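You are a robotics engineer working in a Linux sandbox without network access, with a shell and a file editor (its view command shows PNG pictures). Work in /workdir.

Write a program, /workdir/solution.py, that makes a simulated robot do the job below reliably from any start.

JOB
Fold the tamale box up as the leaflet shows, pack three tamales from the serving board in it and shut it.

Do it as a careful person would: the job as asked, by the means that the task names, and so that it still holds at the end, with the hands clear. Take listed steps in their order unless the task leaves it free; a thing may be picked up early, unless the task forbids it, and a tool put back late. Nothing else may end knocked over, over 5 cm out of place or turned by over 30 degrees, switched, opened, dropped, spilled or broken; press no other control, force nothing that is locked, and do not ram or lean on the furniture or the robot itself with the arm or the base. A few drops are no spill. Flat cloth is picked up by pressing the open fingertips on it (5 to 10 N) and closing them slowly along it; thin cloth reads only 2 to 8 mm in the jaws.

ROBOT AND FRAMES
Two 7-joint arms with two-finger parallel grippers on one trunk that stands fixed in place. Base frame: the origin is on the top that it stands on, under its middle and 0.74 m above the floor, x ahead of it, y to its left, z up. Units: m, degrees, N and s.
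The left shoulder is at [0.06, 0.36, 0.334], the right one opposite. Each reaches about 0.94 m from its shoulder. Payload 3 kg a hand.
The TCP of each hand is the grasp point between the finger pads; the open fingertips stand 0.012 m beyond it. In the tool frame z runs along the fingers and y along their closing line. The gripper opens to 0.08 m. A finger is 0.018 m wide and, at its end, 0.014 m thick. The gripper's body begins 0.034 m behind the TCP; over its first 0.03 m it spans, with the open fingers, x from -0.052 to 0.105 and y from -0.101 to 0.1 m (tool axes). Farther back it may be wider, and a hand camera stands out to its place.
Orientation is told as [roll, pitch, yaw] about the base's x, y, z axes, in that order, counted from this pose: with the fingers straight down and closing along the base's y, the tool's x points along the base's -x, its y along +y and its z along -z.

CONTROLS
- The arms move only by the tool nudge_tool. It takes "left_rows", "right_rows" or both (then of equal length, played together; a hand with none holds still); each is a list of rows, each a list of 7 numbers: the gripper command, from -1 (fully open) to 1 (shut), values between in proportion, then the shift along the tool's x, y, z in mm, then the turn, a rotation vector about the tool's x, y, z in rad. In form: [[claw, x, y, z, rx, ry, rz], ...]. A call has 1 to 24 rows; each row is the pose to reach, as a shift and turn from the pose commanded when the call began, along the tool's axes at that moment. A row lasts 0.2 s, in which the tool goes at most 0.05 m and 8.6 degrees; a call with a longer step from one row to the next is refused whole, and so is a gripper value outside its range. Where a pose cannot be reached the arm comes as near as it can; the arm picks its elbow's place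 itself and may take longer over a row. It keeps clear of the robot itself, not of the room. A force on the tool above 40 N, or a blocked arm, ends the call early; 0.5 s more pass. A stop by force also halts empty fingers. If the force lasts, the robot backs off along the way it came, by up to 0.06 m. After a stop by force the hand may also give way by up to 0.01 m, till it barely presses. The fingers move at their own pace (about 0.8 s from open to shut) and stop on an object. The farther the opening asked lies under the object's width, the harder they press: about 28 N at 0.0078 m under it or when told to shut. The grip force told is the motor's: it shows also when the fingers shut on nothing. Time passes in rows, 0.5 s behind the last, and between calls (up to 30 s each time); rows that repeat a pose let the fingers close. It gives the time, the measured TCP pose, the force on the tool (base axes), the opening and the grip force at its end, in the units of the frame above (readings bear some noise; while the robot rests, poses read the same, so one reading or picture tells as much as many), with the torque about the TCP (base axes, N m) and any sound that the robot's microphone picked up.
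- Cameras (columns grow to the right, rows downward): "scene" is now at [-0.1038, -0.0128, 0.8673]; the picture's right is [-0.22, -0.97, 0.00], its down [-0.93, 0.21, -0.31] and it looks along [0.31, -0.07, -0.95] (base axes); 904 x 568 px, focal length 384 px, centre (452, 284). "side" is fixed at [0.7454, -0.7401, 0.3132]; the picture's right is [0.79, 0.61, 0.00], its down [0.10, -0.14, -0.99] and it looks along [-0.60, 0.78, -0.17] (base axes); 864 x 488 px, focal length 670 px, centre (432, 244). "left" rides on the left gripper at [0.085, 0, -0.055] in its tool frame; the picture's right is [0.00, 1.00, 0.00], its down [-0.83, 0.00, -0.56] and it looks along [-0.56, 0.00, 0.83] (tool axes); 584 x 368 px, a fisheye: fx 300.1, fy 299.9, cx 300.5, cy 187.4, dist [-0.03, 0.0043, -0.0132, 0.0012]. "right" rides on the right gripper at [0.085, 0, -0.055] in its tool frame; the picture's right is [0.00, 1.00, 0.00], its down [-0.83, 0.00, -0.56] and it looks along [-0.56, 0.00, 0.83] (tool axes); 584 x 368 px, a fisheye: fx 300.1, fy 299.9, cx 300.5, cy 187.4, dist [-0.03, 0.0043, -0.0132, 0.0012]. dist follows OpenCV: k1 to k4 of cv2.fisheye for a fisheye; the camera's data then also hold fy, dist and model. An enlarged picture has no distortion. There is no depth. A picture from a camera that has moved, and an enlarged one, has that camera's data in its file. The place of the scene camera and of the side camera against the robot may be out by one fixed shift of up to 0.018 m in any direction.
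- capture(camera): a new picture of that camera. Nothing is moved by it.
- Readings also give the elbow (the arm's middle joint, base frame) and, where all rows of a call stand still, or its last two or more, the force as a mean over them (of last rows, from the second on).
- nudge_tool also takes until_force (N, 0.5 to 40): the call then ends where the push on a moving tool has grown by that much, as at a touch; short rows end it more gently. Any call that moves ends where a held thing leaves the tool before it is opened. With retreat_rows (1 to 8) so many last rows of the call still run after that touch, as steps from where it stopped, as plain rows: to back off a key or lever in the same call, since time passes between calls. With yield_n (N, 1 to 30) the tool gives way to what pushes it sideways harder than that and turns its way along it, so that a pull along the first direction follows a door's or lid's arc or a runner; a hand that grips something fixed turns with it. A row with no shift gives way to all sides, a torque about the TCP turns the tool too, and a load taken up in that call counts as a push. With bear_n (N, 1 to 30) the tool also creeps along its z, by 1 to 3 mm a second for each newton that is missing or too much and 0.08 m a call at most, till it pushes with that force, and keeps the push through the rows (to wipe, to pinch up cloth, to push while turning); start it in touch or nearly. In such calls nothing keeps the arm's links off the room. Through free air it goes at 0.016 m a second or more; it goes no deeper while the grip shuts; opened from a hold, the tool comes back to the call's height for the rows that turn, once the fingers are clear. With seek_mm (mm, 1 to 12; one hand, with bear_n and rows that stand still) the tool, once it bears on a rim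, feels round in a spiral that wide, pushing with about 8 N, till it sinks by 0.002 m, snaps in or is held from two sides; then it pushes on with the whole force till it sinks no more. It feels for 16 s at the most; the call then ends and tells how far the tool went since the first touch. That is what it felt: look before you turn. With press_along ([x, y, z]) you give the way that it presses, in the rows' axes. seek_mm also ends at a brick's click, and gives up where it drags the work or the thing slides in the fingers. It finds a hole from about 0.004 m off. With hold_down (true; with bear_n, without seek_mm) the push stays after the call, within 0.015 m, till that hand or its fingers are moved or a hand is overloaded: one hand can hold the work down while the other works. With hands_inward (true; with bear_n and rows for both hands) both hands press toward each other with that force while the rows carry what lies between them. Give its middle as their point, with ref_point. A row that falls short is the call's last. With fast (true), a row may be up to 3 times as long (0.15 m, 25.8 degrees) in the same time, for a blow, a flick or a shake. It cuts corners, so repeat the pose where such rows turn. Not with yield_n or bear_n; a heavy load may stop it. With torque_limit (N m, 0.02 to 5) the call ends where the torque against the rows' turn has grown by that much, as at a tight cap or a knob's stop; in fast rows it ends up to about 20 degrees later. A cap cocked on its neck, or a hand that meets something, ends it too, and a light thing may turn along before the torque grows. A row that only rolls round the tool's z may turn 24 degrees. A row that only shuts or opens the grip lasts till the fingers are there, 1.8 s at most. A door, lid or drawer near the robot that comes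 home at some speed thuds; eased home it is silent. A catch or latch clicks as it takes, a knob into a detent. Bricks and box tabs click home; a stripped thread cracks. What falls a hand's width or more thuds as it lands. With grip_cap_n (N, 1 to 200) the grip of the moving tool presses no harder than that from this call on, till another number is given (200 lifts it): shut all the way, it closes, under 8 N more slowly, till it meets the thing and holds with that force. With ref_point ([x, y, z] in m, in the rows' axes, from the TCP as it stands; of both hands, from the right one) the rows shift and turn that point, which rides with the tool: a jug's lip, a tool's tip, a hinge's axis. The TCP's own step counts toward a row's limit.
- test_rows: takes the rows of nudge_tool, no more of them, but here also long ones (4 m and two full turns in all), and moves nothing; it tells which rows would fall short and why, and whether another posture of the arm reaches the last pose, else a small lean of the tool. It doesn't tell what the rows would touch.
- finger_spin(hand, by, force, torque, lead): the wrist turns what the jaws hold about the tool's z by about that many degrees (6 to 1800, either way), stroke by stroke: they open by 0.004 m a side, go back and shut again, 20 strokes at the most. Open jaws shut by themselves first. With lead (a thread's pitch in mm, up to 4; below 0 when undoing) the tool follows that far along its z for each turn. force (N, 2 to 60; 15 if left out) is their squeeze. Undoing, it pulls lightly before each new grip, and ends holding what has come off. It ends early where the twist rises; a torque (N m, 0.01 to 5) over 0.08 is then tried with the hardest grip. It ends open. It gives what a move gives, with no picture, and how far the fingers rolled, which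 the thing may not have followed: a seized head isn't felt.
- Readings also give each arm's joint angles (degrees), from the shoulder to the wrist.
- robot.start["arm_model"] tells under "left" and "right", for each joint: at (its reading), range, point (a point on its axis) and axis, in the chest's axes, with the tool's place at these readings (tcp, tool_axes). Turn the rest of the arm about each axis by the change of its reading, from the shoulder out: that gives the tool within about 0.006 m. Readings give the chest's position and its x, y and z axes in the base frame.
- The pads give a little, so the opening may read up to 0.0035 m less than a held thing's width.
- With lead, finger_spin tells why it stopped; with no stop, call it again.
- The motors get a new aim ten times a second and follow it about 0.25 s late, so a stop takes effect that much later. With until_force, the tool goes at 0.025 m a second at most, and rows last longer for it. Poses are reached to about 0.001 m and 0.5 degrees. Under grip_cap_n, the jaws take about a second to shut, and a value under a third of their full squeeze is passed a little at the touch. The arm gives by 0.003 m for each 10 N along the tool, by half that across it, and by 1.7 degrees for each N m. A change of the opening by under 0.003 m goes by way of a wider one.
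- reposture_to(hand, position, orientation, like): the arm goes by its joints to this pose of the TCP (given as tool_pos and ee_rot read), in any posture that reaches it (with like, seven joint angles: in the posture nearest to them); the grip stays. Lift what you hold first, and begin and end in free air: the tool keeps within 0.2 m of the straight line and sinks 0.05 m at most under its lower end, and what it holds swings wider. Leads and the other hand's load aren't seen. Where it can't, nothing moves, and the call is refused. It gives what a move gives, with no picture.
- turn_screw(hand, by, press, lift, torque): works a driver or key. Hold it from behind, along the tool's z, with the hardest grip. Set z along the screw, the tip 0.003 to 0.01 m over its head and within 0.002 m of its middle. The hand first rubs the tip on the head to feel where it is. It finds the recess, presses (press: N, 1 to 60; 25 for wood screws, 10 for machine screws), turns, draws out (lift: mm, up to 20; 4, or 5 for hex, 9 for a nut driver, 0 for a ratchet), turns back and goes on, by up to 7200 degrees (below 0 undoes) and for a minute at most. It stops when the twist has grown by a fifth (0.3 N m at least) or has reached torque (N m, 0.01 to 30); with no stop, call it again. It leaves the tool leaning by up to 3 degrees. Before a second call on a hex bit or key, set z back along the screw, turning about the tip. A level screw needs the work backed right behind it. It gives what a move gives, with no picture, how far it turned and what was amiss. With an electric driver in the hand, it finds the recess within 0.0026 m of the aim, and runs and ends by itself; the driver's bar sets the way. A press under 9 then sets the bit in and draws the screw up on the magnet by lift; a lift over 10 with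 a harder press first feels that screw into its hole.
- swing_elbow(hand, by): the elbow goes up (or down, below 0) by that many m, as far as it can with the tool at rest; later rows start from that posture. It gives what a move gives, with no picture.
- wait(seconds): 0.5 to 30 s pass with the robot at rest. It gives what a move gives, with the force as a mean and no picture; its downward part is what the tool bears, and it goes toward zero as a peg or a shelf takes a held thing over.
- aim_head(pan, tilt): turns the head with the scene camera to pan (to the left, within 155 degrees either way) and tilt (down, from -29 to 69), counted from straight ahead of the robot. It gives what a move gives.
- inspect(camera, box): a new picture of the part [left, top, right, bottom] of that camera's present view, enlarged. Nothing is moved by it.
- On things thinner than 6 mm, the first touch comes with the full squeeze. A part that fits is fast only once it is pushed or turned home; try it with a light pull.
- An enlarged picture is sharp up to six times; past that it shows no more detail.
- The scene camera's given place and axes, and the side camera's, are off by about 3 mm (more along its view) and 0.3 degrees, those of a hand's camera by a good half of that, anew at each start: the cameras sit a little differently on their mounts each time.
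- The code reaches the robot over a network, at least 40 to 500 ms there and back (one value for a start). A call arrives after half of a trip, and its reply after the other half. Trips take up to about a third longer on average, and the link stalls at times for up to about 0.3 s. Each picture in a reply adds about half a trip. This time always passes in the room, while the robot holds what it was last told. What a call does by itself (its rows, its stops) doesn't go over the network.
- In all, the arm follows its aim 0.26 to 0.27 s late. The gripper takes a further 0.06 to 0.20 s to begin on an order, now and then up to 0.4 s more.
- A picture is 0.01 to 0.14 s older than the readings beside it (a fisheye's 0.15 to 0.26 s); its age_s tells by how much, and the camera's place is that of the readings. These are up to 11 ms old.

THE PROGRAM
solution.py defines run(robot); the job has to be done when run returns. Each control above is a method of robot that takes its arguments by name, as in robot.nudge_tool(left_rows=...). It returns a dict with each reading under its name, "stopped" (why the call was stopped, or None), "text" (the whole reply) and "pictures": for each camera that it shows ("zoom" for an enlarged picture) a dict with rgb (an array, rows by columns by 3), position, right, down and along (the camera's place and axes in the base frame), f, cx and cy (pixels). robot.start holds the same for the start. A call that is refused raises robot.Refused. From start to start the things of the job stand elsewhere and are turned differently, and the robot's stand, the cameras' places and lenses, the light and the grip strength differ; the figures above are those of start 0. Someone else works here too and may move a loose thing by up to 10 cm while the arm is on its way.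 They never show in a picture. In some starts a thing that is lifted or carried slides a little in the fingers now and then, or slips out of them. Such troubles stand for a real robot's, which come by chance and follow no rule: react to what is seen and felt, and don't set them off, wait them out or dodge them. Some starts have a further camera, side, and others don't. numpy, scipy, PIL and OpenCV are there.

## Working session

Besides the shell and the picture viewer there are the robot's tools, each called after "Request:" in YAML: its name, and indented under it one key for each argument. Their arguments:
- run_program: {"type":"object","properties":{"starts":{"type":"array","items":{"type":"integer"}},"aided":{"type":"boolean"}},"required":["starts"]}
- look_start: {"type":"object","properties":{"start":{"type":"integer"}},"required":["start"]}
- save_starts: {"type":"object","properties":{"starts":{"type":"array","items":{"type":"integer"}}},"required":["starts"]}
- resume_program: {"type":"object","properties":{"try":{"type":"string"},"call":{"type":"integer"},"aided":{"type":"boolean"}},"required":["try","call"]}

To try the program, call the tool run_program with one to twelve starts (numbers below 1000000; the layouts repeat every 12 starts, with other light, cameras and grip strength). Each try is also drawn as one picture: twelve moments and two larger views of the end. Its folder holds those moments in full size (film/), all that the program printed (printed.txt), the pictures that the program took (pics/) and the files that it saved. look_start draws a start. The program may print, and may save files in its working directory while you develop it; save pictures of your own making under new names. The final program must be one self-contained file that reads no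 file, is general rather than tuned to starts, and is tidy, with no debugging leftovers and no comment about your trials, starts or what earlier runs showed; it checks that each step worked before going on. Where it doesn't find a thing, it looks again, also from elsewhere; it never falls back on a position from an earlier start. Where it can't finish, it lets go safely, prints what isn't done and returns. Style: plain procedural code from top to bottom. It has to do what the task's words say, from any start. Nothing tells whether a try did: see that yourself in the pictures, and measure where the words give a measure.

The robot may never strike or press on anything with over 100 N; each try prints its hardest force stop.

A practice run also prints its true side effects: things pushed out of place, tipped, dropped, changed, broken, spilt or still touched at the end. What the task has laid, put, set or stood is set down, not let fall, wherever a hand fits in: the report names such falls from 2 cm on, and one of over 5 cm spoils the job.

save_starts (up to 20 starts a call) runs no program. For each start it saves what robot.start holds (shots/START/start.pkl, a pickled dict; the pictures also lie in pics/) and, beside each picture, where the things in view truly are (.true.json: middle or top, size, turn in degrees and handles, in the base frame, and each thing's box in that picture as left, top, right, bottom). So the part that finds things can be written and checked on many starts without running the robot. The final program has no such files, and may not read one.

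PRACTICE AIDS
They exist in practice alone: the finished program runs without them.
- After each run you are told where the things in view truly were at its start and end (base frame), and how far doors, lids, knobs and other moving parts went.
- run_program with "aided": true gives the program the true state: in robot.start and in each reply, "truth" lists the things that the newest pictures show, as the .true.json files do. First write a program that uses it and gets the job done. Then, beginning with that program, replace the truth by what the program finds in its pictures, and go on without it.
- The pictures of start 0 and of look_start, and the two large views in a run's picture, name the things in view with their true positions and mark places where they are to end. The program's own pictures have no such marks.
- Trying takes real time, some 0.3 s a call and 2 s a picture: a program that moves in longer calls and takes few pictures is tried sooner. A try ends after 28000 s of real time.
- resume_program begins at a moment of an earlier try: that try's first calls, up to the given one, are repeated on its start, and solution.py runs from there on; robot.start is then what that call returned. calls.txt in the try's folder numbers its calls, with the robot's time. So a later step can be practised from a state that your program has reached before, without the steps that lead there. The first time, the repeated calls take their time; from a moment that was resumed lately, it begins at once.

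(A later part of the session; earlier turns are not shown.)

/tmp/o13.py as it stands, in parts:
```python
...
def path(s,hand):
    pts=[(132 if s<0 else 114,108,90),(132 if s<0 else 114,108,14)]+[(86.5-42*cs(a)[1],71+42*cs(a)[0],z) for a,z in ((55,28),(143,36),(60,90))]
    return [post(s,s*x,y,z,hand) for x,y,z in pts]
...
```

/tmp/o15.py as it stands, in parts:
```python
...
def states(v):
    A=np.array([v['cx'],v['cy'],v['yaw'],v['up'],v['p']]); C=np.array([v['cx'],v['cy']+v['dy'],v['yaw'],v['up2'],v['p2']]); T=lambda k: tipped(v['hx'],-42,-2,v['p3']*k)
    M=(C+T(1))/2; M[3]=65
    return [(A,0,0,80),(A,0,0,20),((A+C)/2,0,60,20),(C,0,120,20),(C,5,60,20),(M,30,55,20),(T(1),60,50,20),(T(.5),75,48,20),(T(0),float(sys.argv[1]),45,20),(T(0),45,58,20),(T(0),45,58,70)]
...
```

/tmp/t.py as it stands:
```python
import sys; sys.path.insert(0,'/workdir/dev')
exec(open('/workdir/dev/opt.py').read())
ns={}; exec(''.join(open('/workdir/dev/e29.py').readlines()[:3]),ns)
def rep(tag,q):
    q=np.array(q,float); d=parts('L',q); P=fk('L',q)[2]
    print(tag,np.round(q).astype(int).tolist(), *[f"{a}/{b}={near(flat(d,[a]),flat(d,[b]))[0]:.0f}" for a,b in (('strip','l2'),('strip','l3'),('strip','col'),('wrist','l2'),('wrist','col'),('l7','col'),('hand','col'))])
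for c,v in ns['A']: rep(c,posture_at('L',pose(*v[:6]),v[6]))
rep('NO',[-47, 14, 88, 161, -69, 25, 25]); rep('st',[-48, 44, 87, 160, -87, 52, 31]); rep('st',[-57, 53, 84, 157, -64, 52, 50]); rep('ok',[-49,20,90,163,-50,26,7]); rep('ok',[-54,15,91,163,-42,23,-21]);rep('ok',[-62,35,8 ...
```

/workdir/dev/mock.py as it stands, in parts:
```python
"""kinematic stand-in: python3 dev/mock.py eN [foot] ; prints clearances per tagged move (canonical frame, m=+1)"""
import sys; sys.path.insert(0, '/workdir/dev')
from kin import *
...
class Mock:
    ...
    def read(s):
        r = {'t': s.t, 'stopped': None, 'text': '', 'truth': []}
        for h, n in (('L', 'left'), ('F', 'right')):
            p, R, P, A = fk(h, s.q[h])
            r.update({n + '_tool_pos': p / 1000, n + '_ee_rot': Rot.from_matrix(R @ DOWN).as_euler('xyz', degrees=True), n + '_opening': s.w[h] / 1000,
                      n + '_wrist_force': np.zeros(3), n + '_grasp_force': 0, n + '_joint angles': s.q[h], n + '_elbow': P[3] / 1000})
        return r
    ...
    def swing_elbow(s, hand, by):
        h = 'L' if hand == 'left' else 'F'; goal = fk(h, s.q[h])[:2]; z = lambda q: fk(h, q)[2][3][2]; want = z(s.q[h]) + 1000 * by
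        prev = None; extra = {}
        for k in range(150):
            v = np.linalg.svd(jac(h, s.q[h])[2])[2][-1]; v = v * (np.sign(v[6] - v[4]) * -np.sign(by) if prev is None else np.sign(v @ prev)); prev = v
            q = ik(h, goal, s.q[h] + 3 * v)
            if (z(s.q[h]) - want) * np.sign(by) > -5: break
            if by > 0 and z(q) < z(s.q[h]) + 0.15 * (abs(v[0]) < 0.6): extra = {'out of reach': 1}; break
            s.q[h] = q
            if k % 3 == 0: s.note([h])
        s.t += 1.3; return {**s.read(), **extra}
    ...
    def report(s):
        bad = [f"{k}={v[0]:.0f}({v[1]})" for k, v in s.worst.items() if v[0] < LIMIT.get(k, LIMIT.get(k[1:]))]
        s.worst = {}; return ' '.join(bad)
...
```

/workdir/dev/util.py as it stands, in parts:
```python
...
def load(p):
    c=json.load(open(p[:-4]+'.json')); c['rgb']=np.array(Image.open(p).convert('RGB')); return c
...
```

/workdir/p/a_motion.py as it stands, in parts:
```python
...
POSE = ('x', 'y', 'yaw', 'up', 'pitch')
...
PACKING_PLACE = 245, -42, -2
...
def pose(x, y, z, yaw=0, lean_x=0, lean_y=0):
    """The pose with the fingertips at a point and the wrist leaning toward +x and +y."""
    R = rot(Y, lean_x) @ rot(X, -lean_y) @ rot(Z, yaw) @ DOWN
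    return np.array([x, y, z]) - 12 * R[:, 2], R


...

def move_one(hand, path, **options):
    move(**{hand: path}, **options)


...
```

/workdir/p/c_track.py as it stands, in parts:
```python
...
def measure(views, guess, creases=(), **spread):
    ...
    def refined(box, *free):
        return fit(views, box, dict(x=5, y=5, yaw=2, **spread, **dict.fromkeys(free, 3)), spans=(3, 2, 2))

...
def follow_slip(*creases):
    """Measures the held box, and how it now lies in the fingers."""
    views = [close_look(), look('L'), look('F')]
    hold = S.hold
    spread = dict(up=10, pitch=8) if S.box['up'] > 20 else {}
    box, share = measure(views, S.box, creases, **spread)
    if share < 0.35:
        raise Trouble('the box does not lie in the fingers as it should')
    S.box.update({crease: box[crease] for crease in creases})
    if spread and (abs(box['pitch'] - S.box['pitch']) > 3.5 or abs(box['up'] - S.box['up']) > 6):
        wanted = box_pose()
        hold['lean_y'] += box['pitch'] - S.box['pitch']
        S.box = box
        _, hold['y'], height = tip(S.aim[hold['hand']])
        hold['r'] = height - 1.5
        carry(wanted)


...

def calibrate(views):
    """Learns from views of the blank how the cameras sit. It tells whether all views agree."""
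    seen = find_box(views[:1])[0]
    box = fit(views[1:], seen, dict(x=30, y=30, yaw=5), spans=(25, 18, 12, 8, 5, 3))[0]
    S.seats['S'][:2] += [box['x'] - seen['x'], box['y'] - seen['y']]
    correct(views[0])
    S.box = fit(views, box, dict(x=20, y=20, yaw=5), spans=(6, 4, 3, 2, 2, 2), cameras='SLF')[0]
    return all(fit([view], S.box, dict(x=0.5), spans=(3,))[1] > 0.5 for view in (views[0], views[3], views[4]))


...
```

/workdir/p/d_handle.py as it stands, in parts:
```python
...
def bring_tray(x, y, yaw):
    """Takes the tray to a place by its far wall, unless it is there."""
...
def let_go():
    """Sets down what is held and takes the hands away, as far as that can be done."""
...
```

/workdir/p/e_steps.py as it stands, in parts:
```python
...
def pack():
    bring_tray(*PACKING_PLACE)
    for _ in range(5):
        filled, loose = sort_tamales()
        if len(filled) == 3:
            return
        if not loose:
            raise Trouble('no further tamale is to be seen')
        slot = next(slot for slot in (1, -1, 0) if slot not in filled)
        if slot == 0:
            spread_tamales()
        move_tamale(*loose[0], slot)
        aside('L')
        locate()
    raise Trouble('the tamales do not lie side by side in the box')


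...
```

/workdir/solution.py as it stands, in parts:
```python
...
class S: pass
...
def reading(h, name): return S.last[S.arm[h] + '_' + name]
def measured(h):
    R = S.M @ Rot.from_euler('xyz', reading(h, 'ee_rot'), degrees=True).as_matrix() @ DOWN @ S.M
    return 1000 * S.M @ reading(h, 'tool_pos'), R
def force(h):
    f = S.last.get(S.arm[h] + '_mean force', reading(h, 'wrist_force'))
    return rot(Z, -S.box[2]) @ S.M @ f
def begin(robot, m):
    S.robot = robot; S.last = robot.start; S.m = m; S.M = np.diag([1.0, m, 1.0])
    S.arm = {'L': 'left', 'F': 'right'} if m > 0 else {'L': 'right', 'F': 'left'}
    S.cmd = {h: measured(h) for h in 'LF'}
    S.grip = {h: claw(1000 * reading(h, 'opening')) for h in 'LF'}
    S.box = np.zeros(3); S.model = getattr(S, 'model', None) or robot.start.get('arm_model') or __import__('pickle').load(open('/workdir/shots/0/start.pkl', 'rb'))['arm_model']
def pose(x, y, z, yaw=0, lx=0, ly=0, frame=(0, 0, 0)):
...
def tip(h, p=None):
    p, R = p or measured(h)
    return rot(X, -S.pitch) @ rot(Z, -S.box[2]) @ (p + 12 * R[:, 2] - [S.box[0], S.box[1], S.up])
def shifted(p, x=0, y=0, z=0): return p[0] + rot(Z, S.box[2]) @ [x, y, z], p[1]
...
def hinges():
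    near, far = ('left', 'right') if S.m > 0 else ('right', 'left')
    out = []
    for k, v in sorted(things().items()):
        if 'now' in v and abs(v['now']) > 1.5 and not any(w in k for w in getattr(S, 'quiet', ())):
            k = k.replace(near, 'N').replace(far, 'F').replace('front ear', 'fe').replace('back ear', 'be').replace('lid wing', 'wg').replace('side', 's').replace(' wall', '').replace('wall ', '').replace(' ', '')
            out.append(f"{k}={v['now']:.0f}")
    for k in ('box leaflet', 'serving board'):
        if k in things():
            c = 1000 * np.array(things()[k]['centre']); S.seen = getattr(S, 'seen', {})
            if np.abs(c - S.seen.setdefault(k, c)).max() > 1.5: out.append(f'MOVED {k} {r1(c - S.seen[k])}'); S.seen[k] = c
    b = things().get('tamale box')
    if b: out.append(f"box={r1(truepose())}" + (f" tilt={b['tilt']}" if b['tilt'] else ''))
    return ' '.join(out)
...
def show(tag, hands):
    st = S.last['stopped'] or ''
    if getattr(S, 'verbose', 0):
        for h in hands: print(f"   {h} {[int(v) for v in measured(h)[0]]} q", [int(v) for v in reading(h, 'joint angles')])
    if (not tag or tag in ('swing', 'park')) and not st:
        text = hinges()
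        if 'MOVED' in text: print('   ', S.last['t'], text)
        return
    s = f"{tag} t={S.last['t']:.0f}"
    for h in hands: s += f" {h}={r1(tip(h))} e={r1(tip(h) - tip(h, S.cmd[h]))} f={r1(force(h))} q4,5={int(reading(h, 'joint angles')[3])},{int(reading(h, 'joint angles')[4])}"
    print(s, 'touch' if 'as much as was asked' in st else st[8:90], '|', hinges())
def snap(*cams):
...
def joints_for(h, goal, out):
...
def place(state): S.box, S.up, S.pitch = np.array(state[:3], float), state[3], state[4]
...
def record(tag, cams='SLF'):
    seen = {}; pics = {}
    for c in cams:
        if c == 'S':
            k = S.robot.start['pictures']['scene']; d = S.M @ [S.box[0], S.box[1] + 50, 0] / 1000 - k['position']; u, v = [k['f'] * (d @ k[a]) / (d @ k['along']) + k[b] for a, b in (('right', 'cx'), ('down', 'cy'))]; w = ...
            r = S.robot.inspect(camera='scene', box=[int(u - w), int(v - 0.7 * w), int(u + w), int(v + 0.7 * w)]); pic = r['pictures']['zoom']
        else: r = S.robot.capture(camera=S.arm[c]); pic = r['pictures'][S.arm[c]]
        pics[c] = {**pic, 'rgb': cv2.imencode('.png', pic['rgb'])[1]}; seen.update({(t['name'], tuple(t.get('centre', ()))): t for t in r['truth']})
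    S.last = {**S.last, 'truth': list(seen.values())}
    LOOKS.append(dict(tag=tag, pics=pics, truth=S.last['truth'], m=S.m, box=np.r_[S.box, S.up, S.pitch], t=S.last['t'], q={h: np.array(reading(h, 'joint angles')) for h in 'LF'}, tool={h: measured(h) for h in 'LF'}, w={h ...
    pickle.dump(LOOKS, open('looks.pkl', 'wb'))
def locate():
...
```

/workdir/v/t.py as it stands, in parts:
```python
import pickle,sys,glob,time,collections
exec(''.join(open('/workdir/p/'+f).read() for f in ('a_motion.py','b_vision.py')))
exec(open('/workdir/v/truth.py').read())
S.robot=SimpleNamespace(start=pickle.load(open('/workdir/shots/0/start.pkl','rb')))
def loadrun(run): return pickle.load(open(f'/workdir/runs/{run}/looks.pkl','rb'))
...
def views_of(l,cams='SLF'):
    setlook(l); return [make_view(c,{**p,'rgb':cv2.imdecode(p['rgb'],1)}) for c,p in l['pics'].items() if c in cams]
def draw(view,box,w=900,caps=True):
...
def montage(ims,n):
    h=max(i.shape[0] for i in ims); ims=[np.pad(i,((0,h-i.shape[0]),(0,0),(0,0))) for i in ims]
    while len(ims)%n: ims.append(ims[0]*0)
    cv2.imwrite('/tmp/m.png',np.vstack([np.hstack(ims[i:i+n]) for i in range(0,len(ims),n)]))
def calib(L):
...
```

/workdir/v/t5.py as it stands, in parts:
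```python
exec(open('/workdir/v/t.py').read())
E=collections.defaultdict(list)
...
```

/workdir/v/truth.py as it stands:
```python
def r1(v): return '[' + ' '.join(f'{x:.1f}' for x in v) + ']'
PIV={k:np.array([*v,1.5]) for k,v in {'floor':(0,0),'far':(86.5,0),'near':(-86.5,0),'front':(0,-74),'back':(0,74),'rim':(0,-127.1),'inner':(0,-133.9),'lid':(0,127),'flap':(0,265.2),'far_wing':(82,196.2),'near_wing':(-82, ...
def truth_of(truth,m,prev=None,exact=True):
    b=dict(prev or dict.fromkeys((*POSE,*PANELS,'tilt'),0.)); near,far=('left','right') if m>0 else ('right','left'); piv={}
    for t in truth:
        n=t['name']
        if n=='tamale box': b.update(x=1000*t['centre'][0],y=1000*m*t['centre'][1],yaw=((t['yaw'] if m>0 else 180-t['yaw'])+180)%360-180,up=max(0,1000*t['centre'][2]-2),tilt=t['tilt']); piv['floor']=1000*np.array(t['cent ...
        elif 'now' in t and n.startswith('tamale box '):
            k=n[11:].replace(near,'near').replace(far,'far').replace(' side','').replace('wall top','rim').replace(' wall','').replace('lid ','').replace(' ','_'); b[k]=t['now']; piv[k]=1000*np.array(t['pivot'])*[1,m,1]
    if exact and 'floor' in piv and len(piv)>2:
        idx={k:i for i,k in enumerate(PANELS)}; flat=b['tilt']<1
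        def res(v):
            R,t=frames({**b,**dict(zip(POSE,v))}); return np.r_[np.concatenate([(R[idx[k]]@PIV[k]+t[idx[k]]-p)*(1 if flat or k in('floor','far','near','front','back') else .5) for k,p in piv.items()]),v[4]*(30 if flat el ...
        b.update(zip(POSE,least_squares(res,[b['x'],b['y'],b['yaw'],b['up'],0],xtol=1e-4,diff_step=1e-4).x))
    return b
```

```bash
cd /workdir; cat > p/z_spy.py <<'E'


# ================================================================ PRACTICE WRAPPER (not part of the final program)
import pickle, sys, time, copy, traceback
exec(open('/workdir/v/truth.py').read())
W = SimpleNamespace(truth={}, T=None, looks=[], states=[], seen={}, say=print, step='survey', notes=[])
RESUME = None
def log(*a): open('log.txt', 'a').write(' '.join(map(str, a)) + '\n')
def print(*a): log('PRINT', *a); W.say(f"[{S.last['t']:.0f}]", *a)
class Spy:
    def __init__(s, robot): s.r = robot; s.Refused = robot.Refused; s.start = {'arm_model': pickle.load(open('/workdir/shots/0/start.pkl', 'rb'))['arm_model'], **robot.start}; s.note(robot.start)
    def note(s, r):
        tr = r.get('truth')
        if not tr: return
        W.fresh = {t['name'] for t in tr}
        for t in tr: W.truth[t['name']] = t
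        W.tam = [t for t in tr if t['name'] == 'tamale']
    def __getattr__(s, name):
        def call(**kw):
            try: r = getattr(s.r, name)(**kw)
            except s.Refused as e: log('   REFUSED', name, str(e)[:120]); raise
            s.note(r)
            if r.get('stopped') and 'as much as was asked' not in r['stopped']: log('   STOP', r['stopped'][8:110])
            for k in r:
                if 'out of reach' in k: log('   SHORT', k[:5], str(r[k])[:120])
            if r.get('heard'): log('   HEARD', r['heard'][:60])
            return r
        return call
def true_box(exact=False):
    return truth_of([t for t in W.truth.values() if not exact or t['name'] in W.fresh or t['name'] == 'tamale box'], S.mirror, truth_of(W.truth.values(), S.mirror, exact=False), exact) if 'tamale box' in W.truth else None
def short(k): return k.replace('near', 'N').replace('far', 'F').replace('_front_ear', 'fe').replace('_back_ear', 'be').replace('_wing', 'w')
def state():
    T = true_box()
    if not T: return ''
    out = [f'{short(k)}={T[k]:.0f}' for k in PANELS if abs(T[k]) > 1.5 and (abs(T[k] - W.seen.get(k, 0)) > 1.5)]
    W.seen.update({k: T[k] for k in PANELS if abs(T[k] - W.seen.get(k, 0)) > 1.5})
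    for k in ('box leaflet', 'serving board'):
        if k in W.truth:
            c = 1000 * np.array(W.truth[k]['centre'])
            if np.abs(c - W.seen.setdefault(k, c)).max() > 1.5: out.append(f'MOVED {k} {r1(c - W.seen[k])}'); W.seen[k] = c
    return ' '.join(out) + f" box={T['x']:.0f},{T['y']:.0f},{T['yaw']:.0f}" + (f" up={T['up']:.0f}" if T['up'] > 2 else '') + (f" tilt={T['tilt']}" if T['tilt'] else '')
def caller():
    f = sys._getframe(2)
    while f.f_code.co_name in ('move_one', 'grip', 'move', 'go', 'aside', 'lift', 'carry', 'spied_move', 'spied_go'): f = f.f_back
    return f'{f.f_code.co_name}:{f.f_lineno}'
def i3(v): return ','.join(f'{x:.0f}' for x in v)
_move, _go, _make_view, _locate, _has_moved, _measure, _find_tamales, _find_leaflet, _achieve, _run, _calibrate = move, go, make_view, locate, has_moved, measure, find_tamales, find_leaflet, achieve, run, calibrate
def spied_move(**kw):
    tag = caller()
    try: _move(**kw)
    finally: log(f"{tag} t={S.last['t']:.0f}", *[f"{h}={i3(tip(measured(h)))} f={i3(force(h))} w={opening(h):.1f}" for h in 'LF' if kw.get(h)], '|', state())
def spied_go(hand, goal, elbow):
    tag = caller(); like = joints_for(hand, goal, elbow)
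    try: _go(hand, goal, elbow)
    finally:
        q = np.array(reading(hand, 'joint angles'))
        log(f"{tag} t={S.last['t']:.0f} go {hand}", f'POSTURE {i3(like)} is {i3(q)}' if np.abs(q - like).max() > 15 else '', '|', state())
move, go = spied_move, spied_go
def make_view(camera, data):
    W.looks.append(dict(tag=W.step, pics={camera: {**data, 'rgb': cv2.imencode('.png', data['rgb'])[1]}}, truth=list(W.truth.values()), tam=getattr(W, 'tam', []), m=S.mirror, box=dict(S.box), seats=copy.deepcopy(S.seats), t=S.last['t'], hold=copy.copy(S.hold),
                        q={h: np.array(reading(h, 'joint angles')) for h in 'LF'}, tool={h: measured(h) for h in 'LF'}, w={h: opening(h) for h in 'LF'}))
    return _make_view(camera, data)
def versus(box, creases=()):
    T = true_box(True)
    if not T: return 'at ' + r1([box[k] for k in POSE]) + ' ' + ' '.join(f'{short(k)}={box[k]:.0f}' for k in creases)
    return 'err ' + r1([box[k] - T[k] for k in POSE[:5 if S.hold else 3]]) + ' ' + ' '.join(f'{short(k)}={box[k]:.0f}({T[k]:.0f})' for k in creases)
def measure(views, guess, creases=(), **spread):
    t = time.process_time(); box, share = _measure(views, guess, creases, **spread)
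    log(f"   measure #{len(W.looks) - 1} {''.join(v.camera for v in views)} share={share:.2f}", versus(box, creases), f'cpu={time.process_time() - t:.1f}'); return box, share
def calibrate(views):
    ok = _calibrate(views); log('   calibrate', ok, versus(S.box), r1(S.seats['S'])); return ok
def has_moved(hand):
    r = _has_moved(hand)
    if r: print('(moved)', W.step)
    return r
def find_leaflet(views):
    r = _find_leaflet(views); log('   leaflet', r and r1(r)); return r
def find_tamales(view, *a):
    r = _find_tamales(view, *a); log(f'   tamales #{len(W.looks) - 1}', *map(i3, r), '| true', *[i3([1000 * t['centre'][0], 1000 * S.mirror * t['centre'][1], (S.mirror * t['yaw'] + 90) % 180 - 90, 1000 * t['centre'][2]]) for t in getattr(W, 'tam', [])]); return r
def achieve(what, step, least):
    W.step = what; log('==', what, f"t={S.last['t']}")
    W.states.append((what, S.last['t'], copy.deepcopy({k: v for k, v in vars(S).items() if k not in ('robot', 'last')}))); W.states[-1][2]['scene'] = SimpleNamespace(**{**vars(S.scene), 'light': 0, 'red': 0, 'tint': 0, 'data': {**S.scene.data, 'rgb': np.zeros((*S.scene.data['rgb'].shape[:2], 0))}})
    _achieve(what, step, least)
def run(robot):
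    global survey
    if RESUME:
        what, t, saved = [s for s in pickle.load(open(f'/workdir/runs/{RESUME[0]}/states.pkl', 'rb')) if s[0] == RESUME[1]][0]
        del STEPS[:[s[0] for s in STEPS].index(what)]
        if len(RESUME) > 2: del STEPS[RESUME[2]:]
        def survey(): vars(S).update(saved)
    try: _run(Spy(robot))
    except Exception: log(traceback.format_exc()); W.say(traceback.format_exc()[-700:])
    finally:
        pickle.dump(W.looks, open('looks.pkl', 'wb')); pickle.dump(W.states, open('states.pkl', 'wb'))
        W.seen = {}; log('END', state())
E
cat > mk.sh <<'E'
#!/bin/sh
# mk.sh final | dev | resume RUN STEP [count]
cd /workdir; cat p/[a-e]_*.py > /tmp/final.py
if [ "$1" = final ]; then cp /tmp/final.py solution.py; else cat /tmp/final.py p/z_spy.py > solution.py; fi
if [ "$1" = resume ]; then sed -i "s/^RESUME = None/RESUME = ('$2', '$3', ${4:-99})/" solution.py
python3 - "$2" "$3" <<'P'
import pickle,sys
t=[s for s in pickle.load(open(f'/workdir/runs/{sys.argv[1]}/states.pkl','rb')) if s[0]==sys.argv[2]][0][1]
L=[l.split() for l in open(f'/workdir/runs/{sys.argv[1]}/calls.txt')]
print('call',[l for l in L if float(l[1])<=t+0.051][-1],t)
P
fi
python3 -c "import ast;ast.parse(open('/workdir/solution.py').read())"; wc -l /tmp/final.py
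E
chmod +x mk.sh; ./mk.sh dev
cat > v/mock2.py <<'E'
"""kinematic dry run of the final code with stubbed vision"""
import sys,pickle; sys.path.insert(0,'/workdir/dev')
import mock, numpy as np
from scipy.spatial.transform import Rotation as Rot
def between(a, b, t): return a[0] + (b[0] - a[0]) * t, a[1] @ Rot.from_rotvec(Rot.from_matrix(a[1].T @ b[1]).as_rotvec() * t).as_matrix()
mock.between=between; mock.DOWN=np.diag([-1.,1,-1])
exec(open('/tmp/final.py').read())
robot=mock.Mock(372); robot.start['arm_model']=pickle.load(open('/workdir/shots/0/start.pkl','rb'))['arm_model']
def caller():
    f = sys._getframe(2)
    while f.f_code.co_name in ('move_one', 'grip', 'move', 'go', 'aside', 'lift', 'carry'): f = f.f_back
    return f'{f.f_code.co_name}:{f.f_lineno}'
_move,_go=move,go
def move(**k):
    _move(**k); bad=robot.report()
    if bad: print(caller(),bad)
def go(*a):
    _go(*a); bad=robot.report()
    if bad: print(caller(),'go',bad)
def find_blank(): place((139,133,6))
look=close_look=lambda *a:None
calibrate=lambda v:True
LEAF=[None,(340,200,0)]
find_leaflet=lambda v:LEAF.pop()
def locate(*a): pass
follow_slip=locate
has_moved=lambda h:False
_opening=opening
def opening(h):
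    w=_opening(h); return 33.5 if abs(w-24)<.01 else max(w,2.6)
TAM=[({1,-1,0},[]),({1,-1},[(75,-195,0)]),({1},[(155,-195,0)]),(set(),[(235,-195,0)])]
sort_tamales=TAM.pop
find_tamales=lambda v,x,y,r:[(x,y,0)]
def bear(h,n): move_one(h,[shifted(S.aim[h],z=-3)])
_achieve=achieve
def achieve(what,step,least):
    print('==',what,int(robot.t)); S.clicks=2; _achieve(what,step,least)
    if len(sys.argv)>1 and sys.argv[1]=='letgo': print('  let_go'); let_go()
run(robot)
E
export OMP_NUM_THREADS=1; time python3 v/mock2.py
```

```text
1475 /tmp/final.py
push_leaflet:748 Flim=5(j7)
push_leaflet:749 Fleaf=6(hand) Flim=6(j7)
   wander [-17.  18. -43.]
== raise the far wall 76
rest_on:818 Fpole=23(hand/)
rest_on:819 Fpole=23(hand/)
bear:34 Fpole=24(hand/)
raise_panel:886 Lself=46(strip/l2)
raise_far_wall:1044 go Lself=46(strip/l2)
raise_far_wall:1045 Fpole=23(hand/)
   wander [51. 27.  2.]
== crease the far wall 149
   wander [ -18.   14. -114.]
== raise the near wall 175
   wander [53. 41. 18.]
rest_on:818 Lself=43(strip/l2)
raise_panel:876 arms=24(hand/hand)
raise_panel:879 arms=-2(hand/hand)
raise_panel:886 arms=3(hand/hand) Flim=5(j7)
raise_near_wall:1074 Lself=48(strip/l2)
== fold the front ears in 247
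   wander [-10. -14. -51.]
   wander [ 41.   6. -12.]
fold_ear:973 Fpole=22(hand/)
hold_for_front:1095 Lself=50(strip/l2)
== crease the front 313
== raise the front 340
raise_front:1142 arms=20(hand/hand)
raise_front:1143 arms=18(hand/hand)
== roll the front over 357
roll_front:1156 Flim=1(j7)
roll_front:1156 Flim=2(j7)
roll_front:1156 Flim=-3(j7)
roll_front:1156 Flim=-1(j7)
   wander [ -4.  -2. -60.]
== fold the back ears in 410
   wander [40. -0. 14.]
fold_ear:975 arms=24(hand/hand)
   wander [43. -3. -9.]
set_down:931 Fself=51(strip/l2)
== fold the near wing 487
   wander [38. 14.  4.]
fold_near_wing:1212 go arms=13(l2/l7)
skim_table:833 arms=12(l2/l7)
skim_table:834 arms=23(l2/l7)
raise_panel:861 arms=25(l2/l7)
raise_panel:867 arms=24(l2/l7)
raise_panel:867 arms=24(l2/l7)
raise_panel:871 arms=16(l2/l7)
raise_panel:873 arms=9(l2/l7)
raise_panel:874 arms=16(l2/l7)
raise_panel:876 arms=18(l2/l7)
raise_panel:879 arms=15(hand/hand)
raise_panel:882 arms=14(hand/hand)
raise_panel:886 arms=17(l2/l7)
fold_near_wing:1214 arms=17(l2/l7)
   wander [38. 13.  4.]
== fold the far wing 561
   wander [38. 13.  4.]
raise_panel:879 arms=12(hand/l7)
raise_panel:882 arms=10(hand/hand)
raise_panel:886 arms=14(hand/l7)
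== fold the flap 636
   wander [49. -0. 15.]
pinch:903 Fself=46(strip/l2)
present_lid:1255 Fself=48(strip/l2)
present_lid:1255 Fself=49(strip/l2)
   wander [ 79.   5. -11.]
== raise the back wall 695
raise_back:1278 arms=24(hand/wrist)
== pack three tamales 731
   wander [ 13.  -3. -52.]
move_tamale:1315 go arms=-19(l7/hand)
move_tamale:1320 arms=-18(hand/hand)
move_tamale:1321 arms=10(l7/hand)
move_tamale:1322 arms=10(l7/hand)
move_tamale:1326 arms=-4(hand/hand)
move_tamale:1328 arms=4(l7/hand)
   wander [-36. -11. -76.]
   wander [ 23. -12. -53.]
move_tamale:1315 go arms=17(l7/hand)
   wander [-41. -20. -78.]
   wander [  9. -31.  70.]
move_tamale:1315 go arms=16(hand/hand)
   wander [-35. -14. -73.]
== shut the box 826
shut:1395 go Llim=3(j4)
shut:1396 Llim=3(j4)
shut:1397 Llim=2(j4)
shut:1406 Fself=50(strip/l2)
   wander [-69. -16. -95.]
The box is folded, packed with three tamales and shut.
real	0m22.960s
user	0m19.406s
sys	0m0.324s
```

```bash
cd /workdir; python3 - <<'E'
p='/workdir/p/e_steps.py'; s=open(p).read()
s=s.replace("""    bring_tray(*PACKING_PLACE)
    for _ in range(5):""","""    bring_tray(*PACKING_PLACE)
    go('F', pose(470, -400, 280, 30), 15)
    for _ in range(5):""")
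open(p,'w').write(s)
p='/workdir/v/t.py'; s=open(p).read()
s=s.replace("for f in ('a_motion.py','b_vision.py')","for f in ('a_motion.py','b_vision.py','c_track.py')")
open(p,'w').write(s)
E
cat > v/t8.py <<'E'
exec(open('/workdir/v/t.py').read())
for run in sorted(glob.glob('/workdir/runs/082*')):
    L=loadrun(run.split('/')[-1])
    if len(L)<14: continue
    vs,b,T=calib(L); Ts=[T]*4
    for l in L[4:]: Ts.append(truth_of(l['truth'],l['m'],Ts[-1]))
    print(run[-7:])
    for i,l in enumerate(L[4:],4):
        T=Ts[i]
        if l['tag'] in('flap','ear','abort') and l['box'][3]>20:
            vs=views_of(l); g={**T,**dict(zip(POSE,l['box']))}
            b,q=measure(vs,g,up=10,pitch=8)
            print('  ',i,l['tag'],'guess',r1([g[k]-T[k] for k in POSE]),'fit',r1([b[k]-T[k] for k in POSE]),f'{q:.2f}')
        if l['tag']=='locate' and T['back']>55:
            vs=views_of(l,'S'); g={**T,'x':245,'y':-44,'yaw':-2,'back':88,'lid':92,'flap':59}
            b,q=measure(vs,g,('back','lid')); print('   shut',r1([T['back'],T['lid']]),r1([b['back'],b['lid']]),r1([b[k]-T[k] for k in POSE]),f'{q:.2f}')
        if l['tag']=='board':
            v=views_of(l,'S')[0]; print('   board',[r1(t) for t in find_tamales(v,200,-130,190)],[r1(1000*np.array(t['centre'][:2])*[1,l['m']]) for t in l['truth'] if t['name']=='tamale'])
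E
export OMP_NUM_THREADS=1; time python3 v/t8.py
```

```text
start12
   19 ear guess [-0.6 -1.0 1.2 2.4 0.2] fit [-0.3 2.0 -0.7 -1.8 -0.3] 0.51
   20 ear guess [-0.3 0.0 0.3 2.5 0.9] fit [-0.5 2.3 -0.5 -1.2 0.6] 0.61
   24 flap guess [0.4 -0.6 0.3 1.1 0.2] fit [-0.7 6.6 -1.6 0.3 1.1] 0.46
   board ['[154.0 -194.0 3.0]', '[236.0 -194.0 -3.0]', '[76.0 -192.0 9.0]'] ['[72.0 -195.0]', '[154.0 -195.0]', '[236.0 -195.0]']
   shut [87.6 92.1] [87.7 95.7] [1.1 0.9 0.1 0.0 0.0] 0.77
start13
   15 ear guess [1.8 3.9 -0.5 15.7 5.0] fit [-2.3 2.3 -1.3 0.6 5.8] 0.44
   16 ear guess [1.1 2.7 -0.3 17.5 4.7] fit [0.3 0.8 1.5 -3.1 0.1] 0.59
start14
   16 ear guess [-0.6 -1.7 1.3 2.3 0.8] fit [-0.1 0.3 0.1 -1.3 -0.2] 0.65
   17 ear guess [0.5 -0.2 0.3 2.2 0.9] fit [-0.5 0.8 0.1 -0.9 0.4] 0.71
   21 flap guess [0.0 -0.4 0.4 1.6 0.8] fit [-0.3 1.8 -0.2 -1.4 -0.3] 0.53
   board ['[14.0 -194.0 6.0]', '[96.0 -194.0 -3.0]', '[178.0 -194.0 -3.0]'] ['[178.0 -195.0]', '[14.0 -195.0]', '[96.0 -195.0]']
   shut [90.2 47.5] [86.2 12.1] [2.2 10.1 -2.3 0.0 0.0] 0.66
start16
   15 ear guess [-1.2 -1.9 1.1 2.9 0.3] fit [1.5 -0.4 -0.4 -0.2 0.1] 0.56
   16 ear guess [0.6 0.2 0.3 3.3 0.4] fit [1.4 0.1 -0.3 1.0 0.0] 0.59
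   20 flap guess [0.2 -0.6 0.6 2.9 1.2] fit [0.6 0.8 0.4 -0.5 -0.5] 0.61
   board ['[148.0 -194.0 3.0]', '[228.0 -194.0 -6.0]'] ['[64.0 -195.0]', '[228.0 -195.0]', '[146.0 -195.0]']
   shut [87.6 92.4] [87.4 96.2] [1.8 0.7 0.3 0.0 0.0] 0.99
start18
   19 ear guess [0.6 0.1 0.3 4.2 0.1] fit [1.4 -3.0 -1.2 -1.8 -0.6] 0.58
   20 ear guess [0.4 -0.1 0.1 4.3 0.4] fit [0.1 -2.1 -1.2 2.3 -0.6] 0.56
start21
   17 ear guess [-0.6 -1.7 1.4 1.9 0.3] fit [0.7 -2.4 -0.5 1.5 -1.3] 0.58
   18 ear guess [-0.2 0.1 0.3 1.5 0.7] fit [-0.9 -1.9 -0.5 1.5 -0.3] 0.68
   22 flap guess [1.1 -0.7 0.5 0.7 1.0] fit [-1.0 1.8 -0.3 -1.4 -0.3] 0.56
   board ['[64.0 -194.0 6.0]', '[146.0 -194.0 3.0]', '[226.0 -194.0 -6.0]'] ['[64.0 -195.0]', '[228.0 -195.0]', '[146.0 -195.0]']
   shut [87.2 48.1] [87.6 11.0] [2.3 12.6 -2.1 0.0 0.0] 0.64
start31
   15 ear guess [-1.3 -1.3 0.8 3.1 0.5] fit [-1.0 -0.4 -0.1 -1.5 -0.6] 0.50
   16 ear guess [0.2 0.2 0.5 2.7 0.5] fit [-1.9 1.4 0.3 -1.2 0.2] 0.55
   20 flap guess [0.3 -1.4 0.5 1.5 0.8] fit [-0.6 0.4 -0.2 -0.7 -0.7] 0.56
   board ['[62.0 -194.0 6.0]', '[144.0 -194.0 -3.0]', '[226.0 -196.0 -6.0]'] ['[146.0 -195.0]', '[228.0 -195.0]', '[64.0 -195.0]']
   shut [87.6 92.3] [87.4 98.3] [-1.2 -0.9 0.1 0.0 0.0] 0.96
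real	0m24.822s
user	0m22.638s
sys	0m1.481s
```

```bash
cd /workdir; cat > v/t9.py <<'E'
exec(open('/workdir/v/t.py').read())
ims=[]
for run in ('082_start16','082_start12'):
    L=loadrun(run); vs,b,T=calib(L)
    for i,l in enumerate(L):
        if l['tag']=='board':
            v=views_of(l,'S')[0]; print([(r1(1000*np.array(t['centre'][:2])*[1,l['m']]),t['yaw']) for t in l['truth'] if t['name']=='tamale'])
            ims+=[draw(v,None,700), cv2.resize(cv2.cvtColor(np.uint8(np.clip(-v.red/0.3*255,0,255)),cv2.COLOR_GRAY2BGR),(700,int(700*v.red.shape[0]/v.red.shape[1])))]
montage(ims,2)
E
python3 v/t9.py
```

```text
[('[64.0 -195.0]', 175.0), ('[228.0 -195.0]', -175.0), ('[146.0 -195.0]', -180.0)]
[('[72.0 -195.0]', 5.0), ('[154.0 -195.0]', 0.0), ('[236.0 -195.0]', -5.0)]
```

View /tmp/m.png

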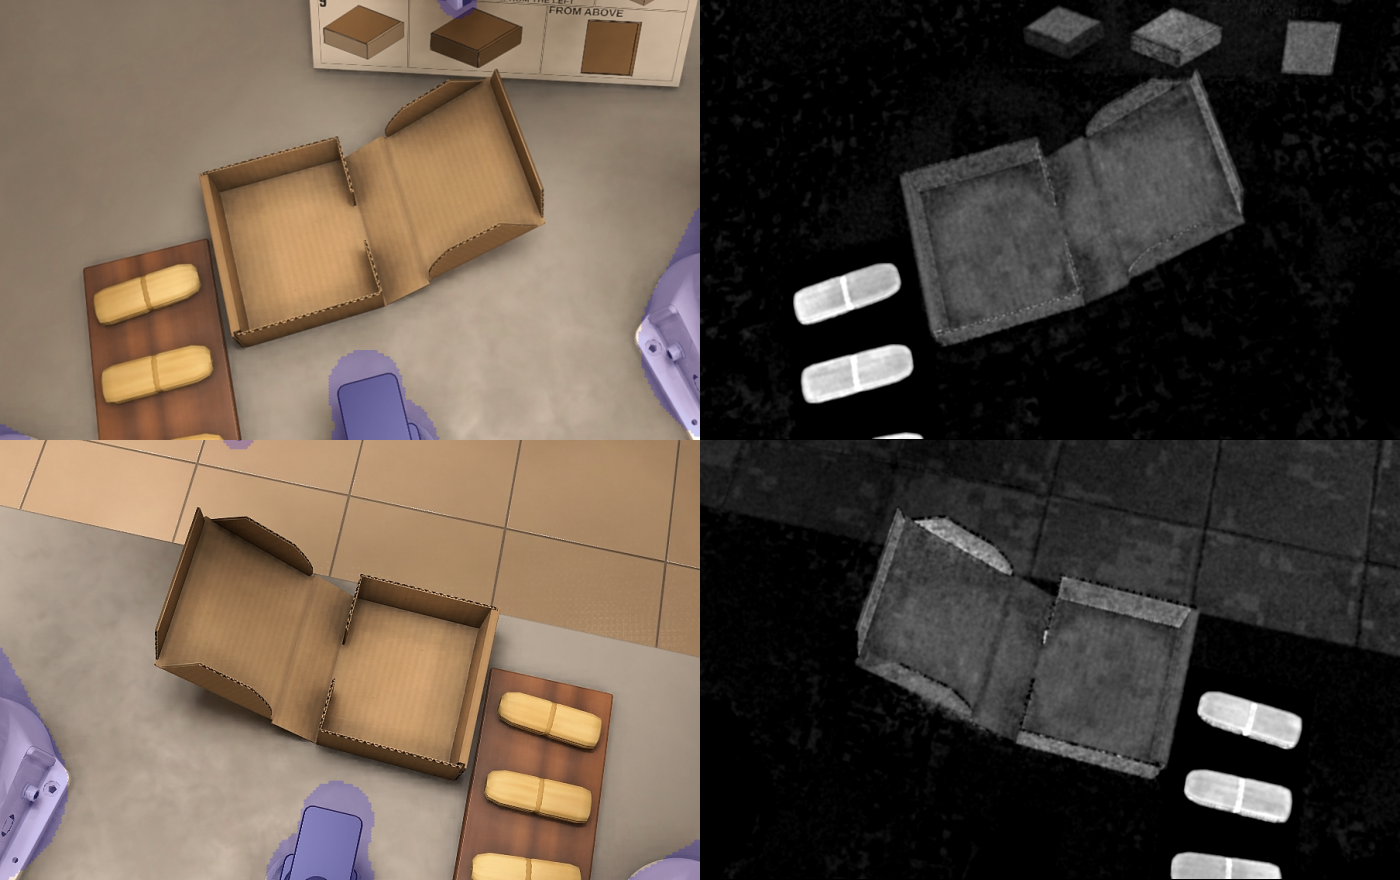

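```bash
cd /workdir; python3 - <<'E'
p='/workdir/p/c_track.py'; s=open(p).read()
s=s.replace("""**dict.fromkeys(free, 3)), spans=(3, 2, 2))""","""**dict.fromkeys(free, 3)), spans=(6, 3, 2, 2))""")
s=s.replace("""    spread = dict(up=10, pitch=8) if S.box['up'] > 20 else {}
    box, share = measure(views, S.box, creases, **spread)
    if share < 0.35:
""","""    spread = dict(up=10, pitch=8) if S.box['up'] > 20 else {}
    slips = [(0, 0), (10, 6), (10, -6), (20, 12)] if spread else [(0, 0)]
    guesses = [{**S.box, 'up': S.box['up'] - drop, 'pitch': S.box['pitch'] - droop} for drop, droop in slips]
    box, share = max((measure(views, guess, creases, **spread) for guess in guesses), key=lambda result: result[1])
    if share < 0.3:
""")
open(p,'w').write(s)
E
./mk.sh dev
```

```text
1478 /tmp/final.py
```

Request:
run_program:
  starts: [12,13,14,15,16,17,18,19,20,21,22,23]
  aided: true

```text
start 12: the program ran to its end; ended at 205 s after 108 calls; force stops 4, the hardest at 40 N; side effects: none; picture: runs/083_start12/film.png
truly, at the start (base frame, m): tamale box middle [0.153, 0.098, 0.002], turned -8.0 degrees; tamale middle [0.072, -0.195, 0.022], turned 5.0 degrees; tamale box inside top [0.153, 0.1, 0.003], turned -8.0 degrees; tamale middle [0.154, -0.195, 0.022], turned 0.0 degrees; tamale middle [0.236, -0.195, 0.022], turned -5.0 degrees; serving board middle [0.154, -0.195, 0.006], turned 90.0 degrees
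truly, at the end (base frame, m): tamale box middle [0.085, 0.114, 0.002], turned -7.0 degrees; tamale middle [0.072, -0.195, 0.022], turned 5.0 degrees; tamale box inside top [0.085, 0.116, 0.003], turned -7.0 degrees; tamale middle [0.154, -0.195, 0.022], turned 0.0 degrees; tamale middle [0.236, -0.195, 0.022], turned -5.0 degrees; serving board middle [0.154, -0.195, 0.006], turned 90.0 degrees; tamale box right back ear middle [0.203, 0.2, 0.019], turned to 0.0 degrees (shut 90.0, open 0.0); tamale box right side middle [0.19, 0.101, 0.019], turned to 41.5 degrees (shut 90.0, open 0.0); tamale box right lid wing middle [0.211, 0.299, 0.002], turned to 0.1 degrees (shut 90.0, open 0.0); tamale box right front ear middle [0.177, 0.002, 0.019], turned to 0.0 degrees (shut 90.0, open 0.0); tamale box back wall middle [0.097, 0.214, 0.002], turned to -0.0 degrees (shut 90.0, open 0.0); tamale box lid middle [0.11, 0.309, 0.002], turned to 0.0 degrees (shut 90.0, open 0.0); tamale box inner wall middle [0.064, -0.044, 0.002], turned to -0.0 degrees (shut 90.0, open 0.0); tamale box wall top middle [0.068, -0.015, 0.002], turned to -0.0 degrees (shut 90.0, open 0.0); tamale box lid flap middle [0.121, 0.399, 0.002], turned to 0.0 degrees (shut 90.0, open 0.0); tamale box front wall middle [0.072, 0.014, 0.002], turned to 0.2 degrees (shut 90.0, open 0.0)
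truly, parts that move: tamale box right lid wing turns from 90 (shut) to 0 (open) degrees: 0 at the start, 0 to 0.1 on the way, 0.1 at the end; tamale box right back ear turns from 90 (shut) to 0 (open) degrees: 0 at the start, 0 to 0 on the way, 0 at the end; tamale box lid flap turns from 90 (shut) to 0 (open) degrees: 0 at the start, 0 to 0 on the way, 0 at the end; tamale box right front ear turns from 90 (shut) to 0 (open) degrees: -0 at the start, -0 to -0 on the way, 0 at the end; tamale box inner wall turns from 90 (shut) to 0 (open) degrees: -0 at the start, -0 to -0 on the way, -0 at the end; tamale box wall top turns from 90 (shut) to 0 (open) degrees: -0 at the start, -0 to -0 on the way, -0 at the end; tamale box front wall turns from 90 (shut) to 0 (open) degrees: -0 at the start, -0 to 0.2 on the way, 0.2 at the end; tamale box right side turns from 90 (shut) to 0 (open) degrees: -0 at the start, -0 to 84.7 on the way, 41.5 at the end
[140] Trying to crease the far wall: the far wall is not between the fingers.
[159] Trying to crease the far wall: the far wall is not between the fingers.
[177] Trying to crease the far wall: the far wall is not between the fingers.
[197] Trying to crease the far wall: the far wall is not between the fingers.
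[204] Stopped: four attempts failed. Not done: crease the far wall, raise the near wall, fold the front ears in, crease the front, raise the front, roll the front over, fold the back ears in, fold the near wing, fold the far wing, fold the flap, raise the back wall, pack three tamales, shut the box.

start 13: the program ran to its end; ended at 225 s after 121 calls; force stops 1, the hardest at 40 N; side effects: none; picture: runs/083_start13/film.png
truly, at the start (base frame, m): tamale box middle [0.12, -0.138, 0.002], turned -177.0 degrees; tamale middle [0.228, 0.195, 0.022], turned -175.0 degrees; tamale box inside top [0.12, -0.14, 0.003], turned -177.0 degrees; tamale middle [0.064, 0.195, 0.022], turned 175.0 degrees; tamale middle [0.146, 0.195, 0.022], turned -180.0 degrees; box leaflet middle [0.461, -0.203, 0.133], turned -90.0 degrees; door lever middle [0.772, 0.612, 0.281], turned to -0.0 degrees (shut 0.0, open 40.0)
truly, at the end (base frame, m): tamale box middle [0.087, -0.108, 0.002], turned 175.0 degrees; tamale middle [0.228, 0.195, 0.022], turned -175.0 degrees; tamale box inside top [0.087, -0.109, 0.003], turned 175.0 degrees; tamale middle [0.064, 0.195, 0.022], turned 175.0 degrees; tamale middle [0.146, 0.195, 0.022], turned -180.0 degrees; box leaflet middle [0.466, -0.203, 0.133], turned -91.0 degrees; serving board middle [0.146, 0.195, 0.006], turned -90.0 degrees; tamale box left back ear middle [0.185, -0.216, 0.019], turned to 0.0 degrees (shut 90.0, open 0.0); tamale box left side middle [0.193, -0.116, 0.019], turned to 42.3 degrees (shut 90.0, open 0.0); tamale box left front ear middle [0.2, -0.016, 0.019], turned to 0.0 degrees (shut 90.0, open 0.0); tamale box left lid wing middle [0.173, -0.315, 0.002], turned to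 0.0 degrees (shut 90.0, open 0.0); tamale box inner wall middle [0.099, 0.052, 0.002], turned to 0.0 degrees (shut 90.0, open 0.0); tamale box wall top middle [0.097, 0.023, 0.002], turned to 0.2 degrees (shut 90.0, open 0.0); tamale box back wall middle [0.079, -0.208, 0.002], turned to -0.0 degrees (shut 90.0, open 0.0); tamale box front wall middle [0.095, -0.007, 0.002], turned to 0.1 degrees (shut 90.0, open 0.0); tamale box lid middle [0.071, -0.303, 0.002], turned to 0.0 degrees (shut 90.0, open 0.0)
truly, parts that move: door lever turns from 0 (shut) to 40 (open) degrees: -0 at the start, -0 to -0 on the way, -0 at the end; tamale box left lid wing turns from 90 (shut) to 0 (open) degrees: 0 at the start, 0 to 0 on the way, 0 at the end; tamale box left back ear turns from 90 (shut) to 0 (open) degrees: 0 at the start, 0 to 0 on the way, 0 at the end; tamale box left front ear turns from 90 (shut) to 0 (open) degrees: -0 at the start, -0 to -0 on the way, 0 at the end; tamale box inner wall turns from 90 (shut) to 0 (open) degrees: -0 at the start, -0 to -0 on the way, 0 at the end; tamale box wall top turns from 90 (shut) to 0 (open) degrees: -0 at the start, -0 to 0.2 on the way, 0.2 at the end; tamale box front wall turns from 90 (shut) to 0 (open) degrees: -0 at the start, -0 to 0.1 on the way, 0.1 at the end; tamale box left side turns from 90 (shut) to 0 (open) degrees: -0 at the start, -0 to 84.7 on the way, 42.3 at the end
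[164] Trying to crease the far wall: the far wall is not between the fingers.
[182] Trying to crease the far wall: the far wall is not between the fingers.
[200] Trying to crease the far wall: the far wall is not between the fingers.
[218] Trying to crease the far wall: the far wall is not between the fingers.
[225] Stopped: four attempts failed. Not done: crease the far wall, raise the near wall, fold the front ears in, crease the front, raise the front, roll the front over, fold the back ears in, fold the near wing, fold the far wing, fold the flap, raise the back wall, pack three tamales, shut the box.

start 14: the program ran to its end; ended at 230 s after 118 calls; force stops 0; side effects: none; picture: runs/083_start14/film.png
truly, at the start (base frame, m): tamale box middle [0.138, -0.144, 0.002], turned 171.0 degrees; tamale middle [0.178, 0.195, 0.022], turned -175.0 degrees; tamale box inside top [0.137, -0.145, 0.003], turned 171.0 degrees; tamale middle [0.014, 0.195, 0.022], turned 175.0 degrees; tamale middle [0.096, 0.195, 0.022], turned -180.0 degrees; door lever middle [0.722, 0.612, 0.281], turned to -0.0 degrees (shut 0.0, open 40.0); box leaflet middle [0.411, -0.19, 0.133], turned -90.0 degrees; tamale box left front ear middle [0.265, -0.063, 0.002], turned to -0.0 degrees (shut 90.0, open 0.0)
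truly, at the end (base frame, m): tamale box middle [0.088, -0.111, 0.002], turned 177.0 degrees; tamale middle [0.178, 0.195, 0.022], turned -175.0 degrees; tamale box inside top [0.088, -0.113, 0.003], turned 177.0 degrees; tamale middle [0.014, 0.195, 0.022], turned 175.0 degrees; tamale middle [0.096, 0.195, 0.022], turned -180.0 degrees; box leaflet middle [0.454, -0.192, 0.133], turned -91.0 degrees; tamale box left back ear middle [0.189, -0.217, 0.02], turned to 0.0 degrees (shut 90.0, open 0.0); tamale box left side middle [0.194, -0.117, 0.02], turned to 42.6 degrees (shut 90.0, open 0.0); serving board middle [0.096, 0.195, 0.006], turned -90.0 degrees; tamale box left front ear middle [0.199, -0.017, 0.02], turned to 0.0 degrees (shut 90.0, open 0.0); tamale box left lid wing middle [0.18, -0.316, 0.002], turned to 0.1 degrees (shut 90.0, open 0.0); tamale box inner wall middle [0.096, 0.048, 0.002], turned to -0.0 degrees (shut 90.0, open 0.0); tamale box wall top middle [0.094, 0.019, 0.002], turned to 0.3 degrees (shut 90.0, open 0.0); tamale box back wall middle [0.083, -0.212, 0.002], turned to 0.0 degrees (shut 90.0, open 0.0); tamale box front wall middle [0.093, -0.011, 0.002], turned to 0.1 degrees (shut 90.0, open 0.0); tamale box lid middle [0.078, -0.307, 0.002], turned to -0.0 degrees (shut 90.0, open 0.0)
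truly, parts that move: door lever turns from 0 (shut) to 40 (open) degrees: -0 at the start, -0 to -0 on the way, -0 at the end; tamale box left front ear turns from 90 (shut) to 0 (open) degrees: -0 at the start, -0 to -0 on the way, 0 at the end; tamale box left lid wing turns from 90 (shut) to 0 (open) degrees: 0 at the start, 0 to 0.1 on the way, 0.1 at the end; tamale box left back ear turns from 90 (shut) to 0 (open) degrees: 0 at the start, 0 to 0.1 on the way, 0 at the end; tamale box inner wall turns from 90 (shut) to 0 (open) degrees: -0 at the start, -0 to -0 on the way, -0 at the end; tamale box wall top turns from 90 (shut) to 0 (open) degrees: -0 at the start, -0 to 0.3 on the way, 0.3 at the end; tamale box front wall turns from 90 (shut) to 0 (open) degrees: -0 at the start, -0 to 0.1 on the way, 0.1 at the end; tamale box left side turns from 90 (shut) to 0 (open) degrees: -0 at the start, -0 to 86.4 on the way, 42.6 at the end
[167] Trying to crease the far wall: the far wall is not between the fingers.
[186] Trying to crease the far wall: the far wall is not between the fingers.
[204] Trying to crease the far wall: the far wall is not between the fingers.
[223] Trying to crease the far wall: the far wall is not between the fingers.
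[230] Stopped: four attempts failed. Not done: crease the far wall, raise the near wall, fold the front ears in, crease the front, raise the front, roll the front over, fold the back ears in, fold the near wing, fold the far wing, fold the flap, raise the back wall, pack three tamales, shut the box.

start 15: the program ran to its end; ended at 194 s after 106 calls; force stops 1, the hardest at 40 N; side effects: none; picture: runs/083_start15/film.png
truly, at the start (base frame, m): tamale box middle [0.214, -0.113, 0.002], turned 176.0 degrees; tamale middle [0.146, 0.195, 0.022], turned -180.0 degrees; tamale box inside top [0.214, -0.115, 0.003], turned 176.0 degrees; tamale middle [0.064, 0.195, 0.022], turned 175.0 degrees; tamale middle [0.228, 0.195, 0.022], turned -175.0 degrees; box leaflet middle [0.483, -0.201, 0.133], turned -86.0 degrees; door lever middle [0.772, 0.612, 0.281], turned to -0.0 degrees (shut 0.0, open 40.0); tamale box left side middle [0.327, -0.121, 0.002], turned to -0.0 degrees (shut 90.0, open 0.0); tamale box left front ear middle [0.334, -0.021, 0.002], turned to -0.0 degrees (shut 90.0, open 0.0); tamale box left back ear middle [0.321, -0.22, 0.002], turned to 0.0 degrees (shut 90.0, open 0.0)
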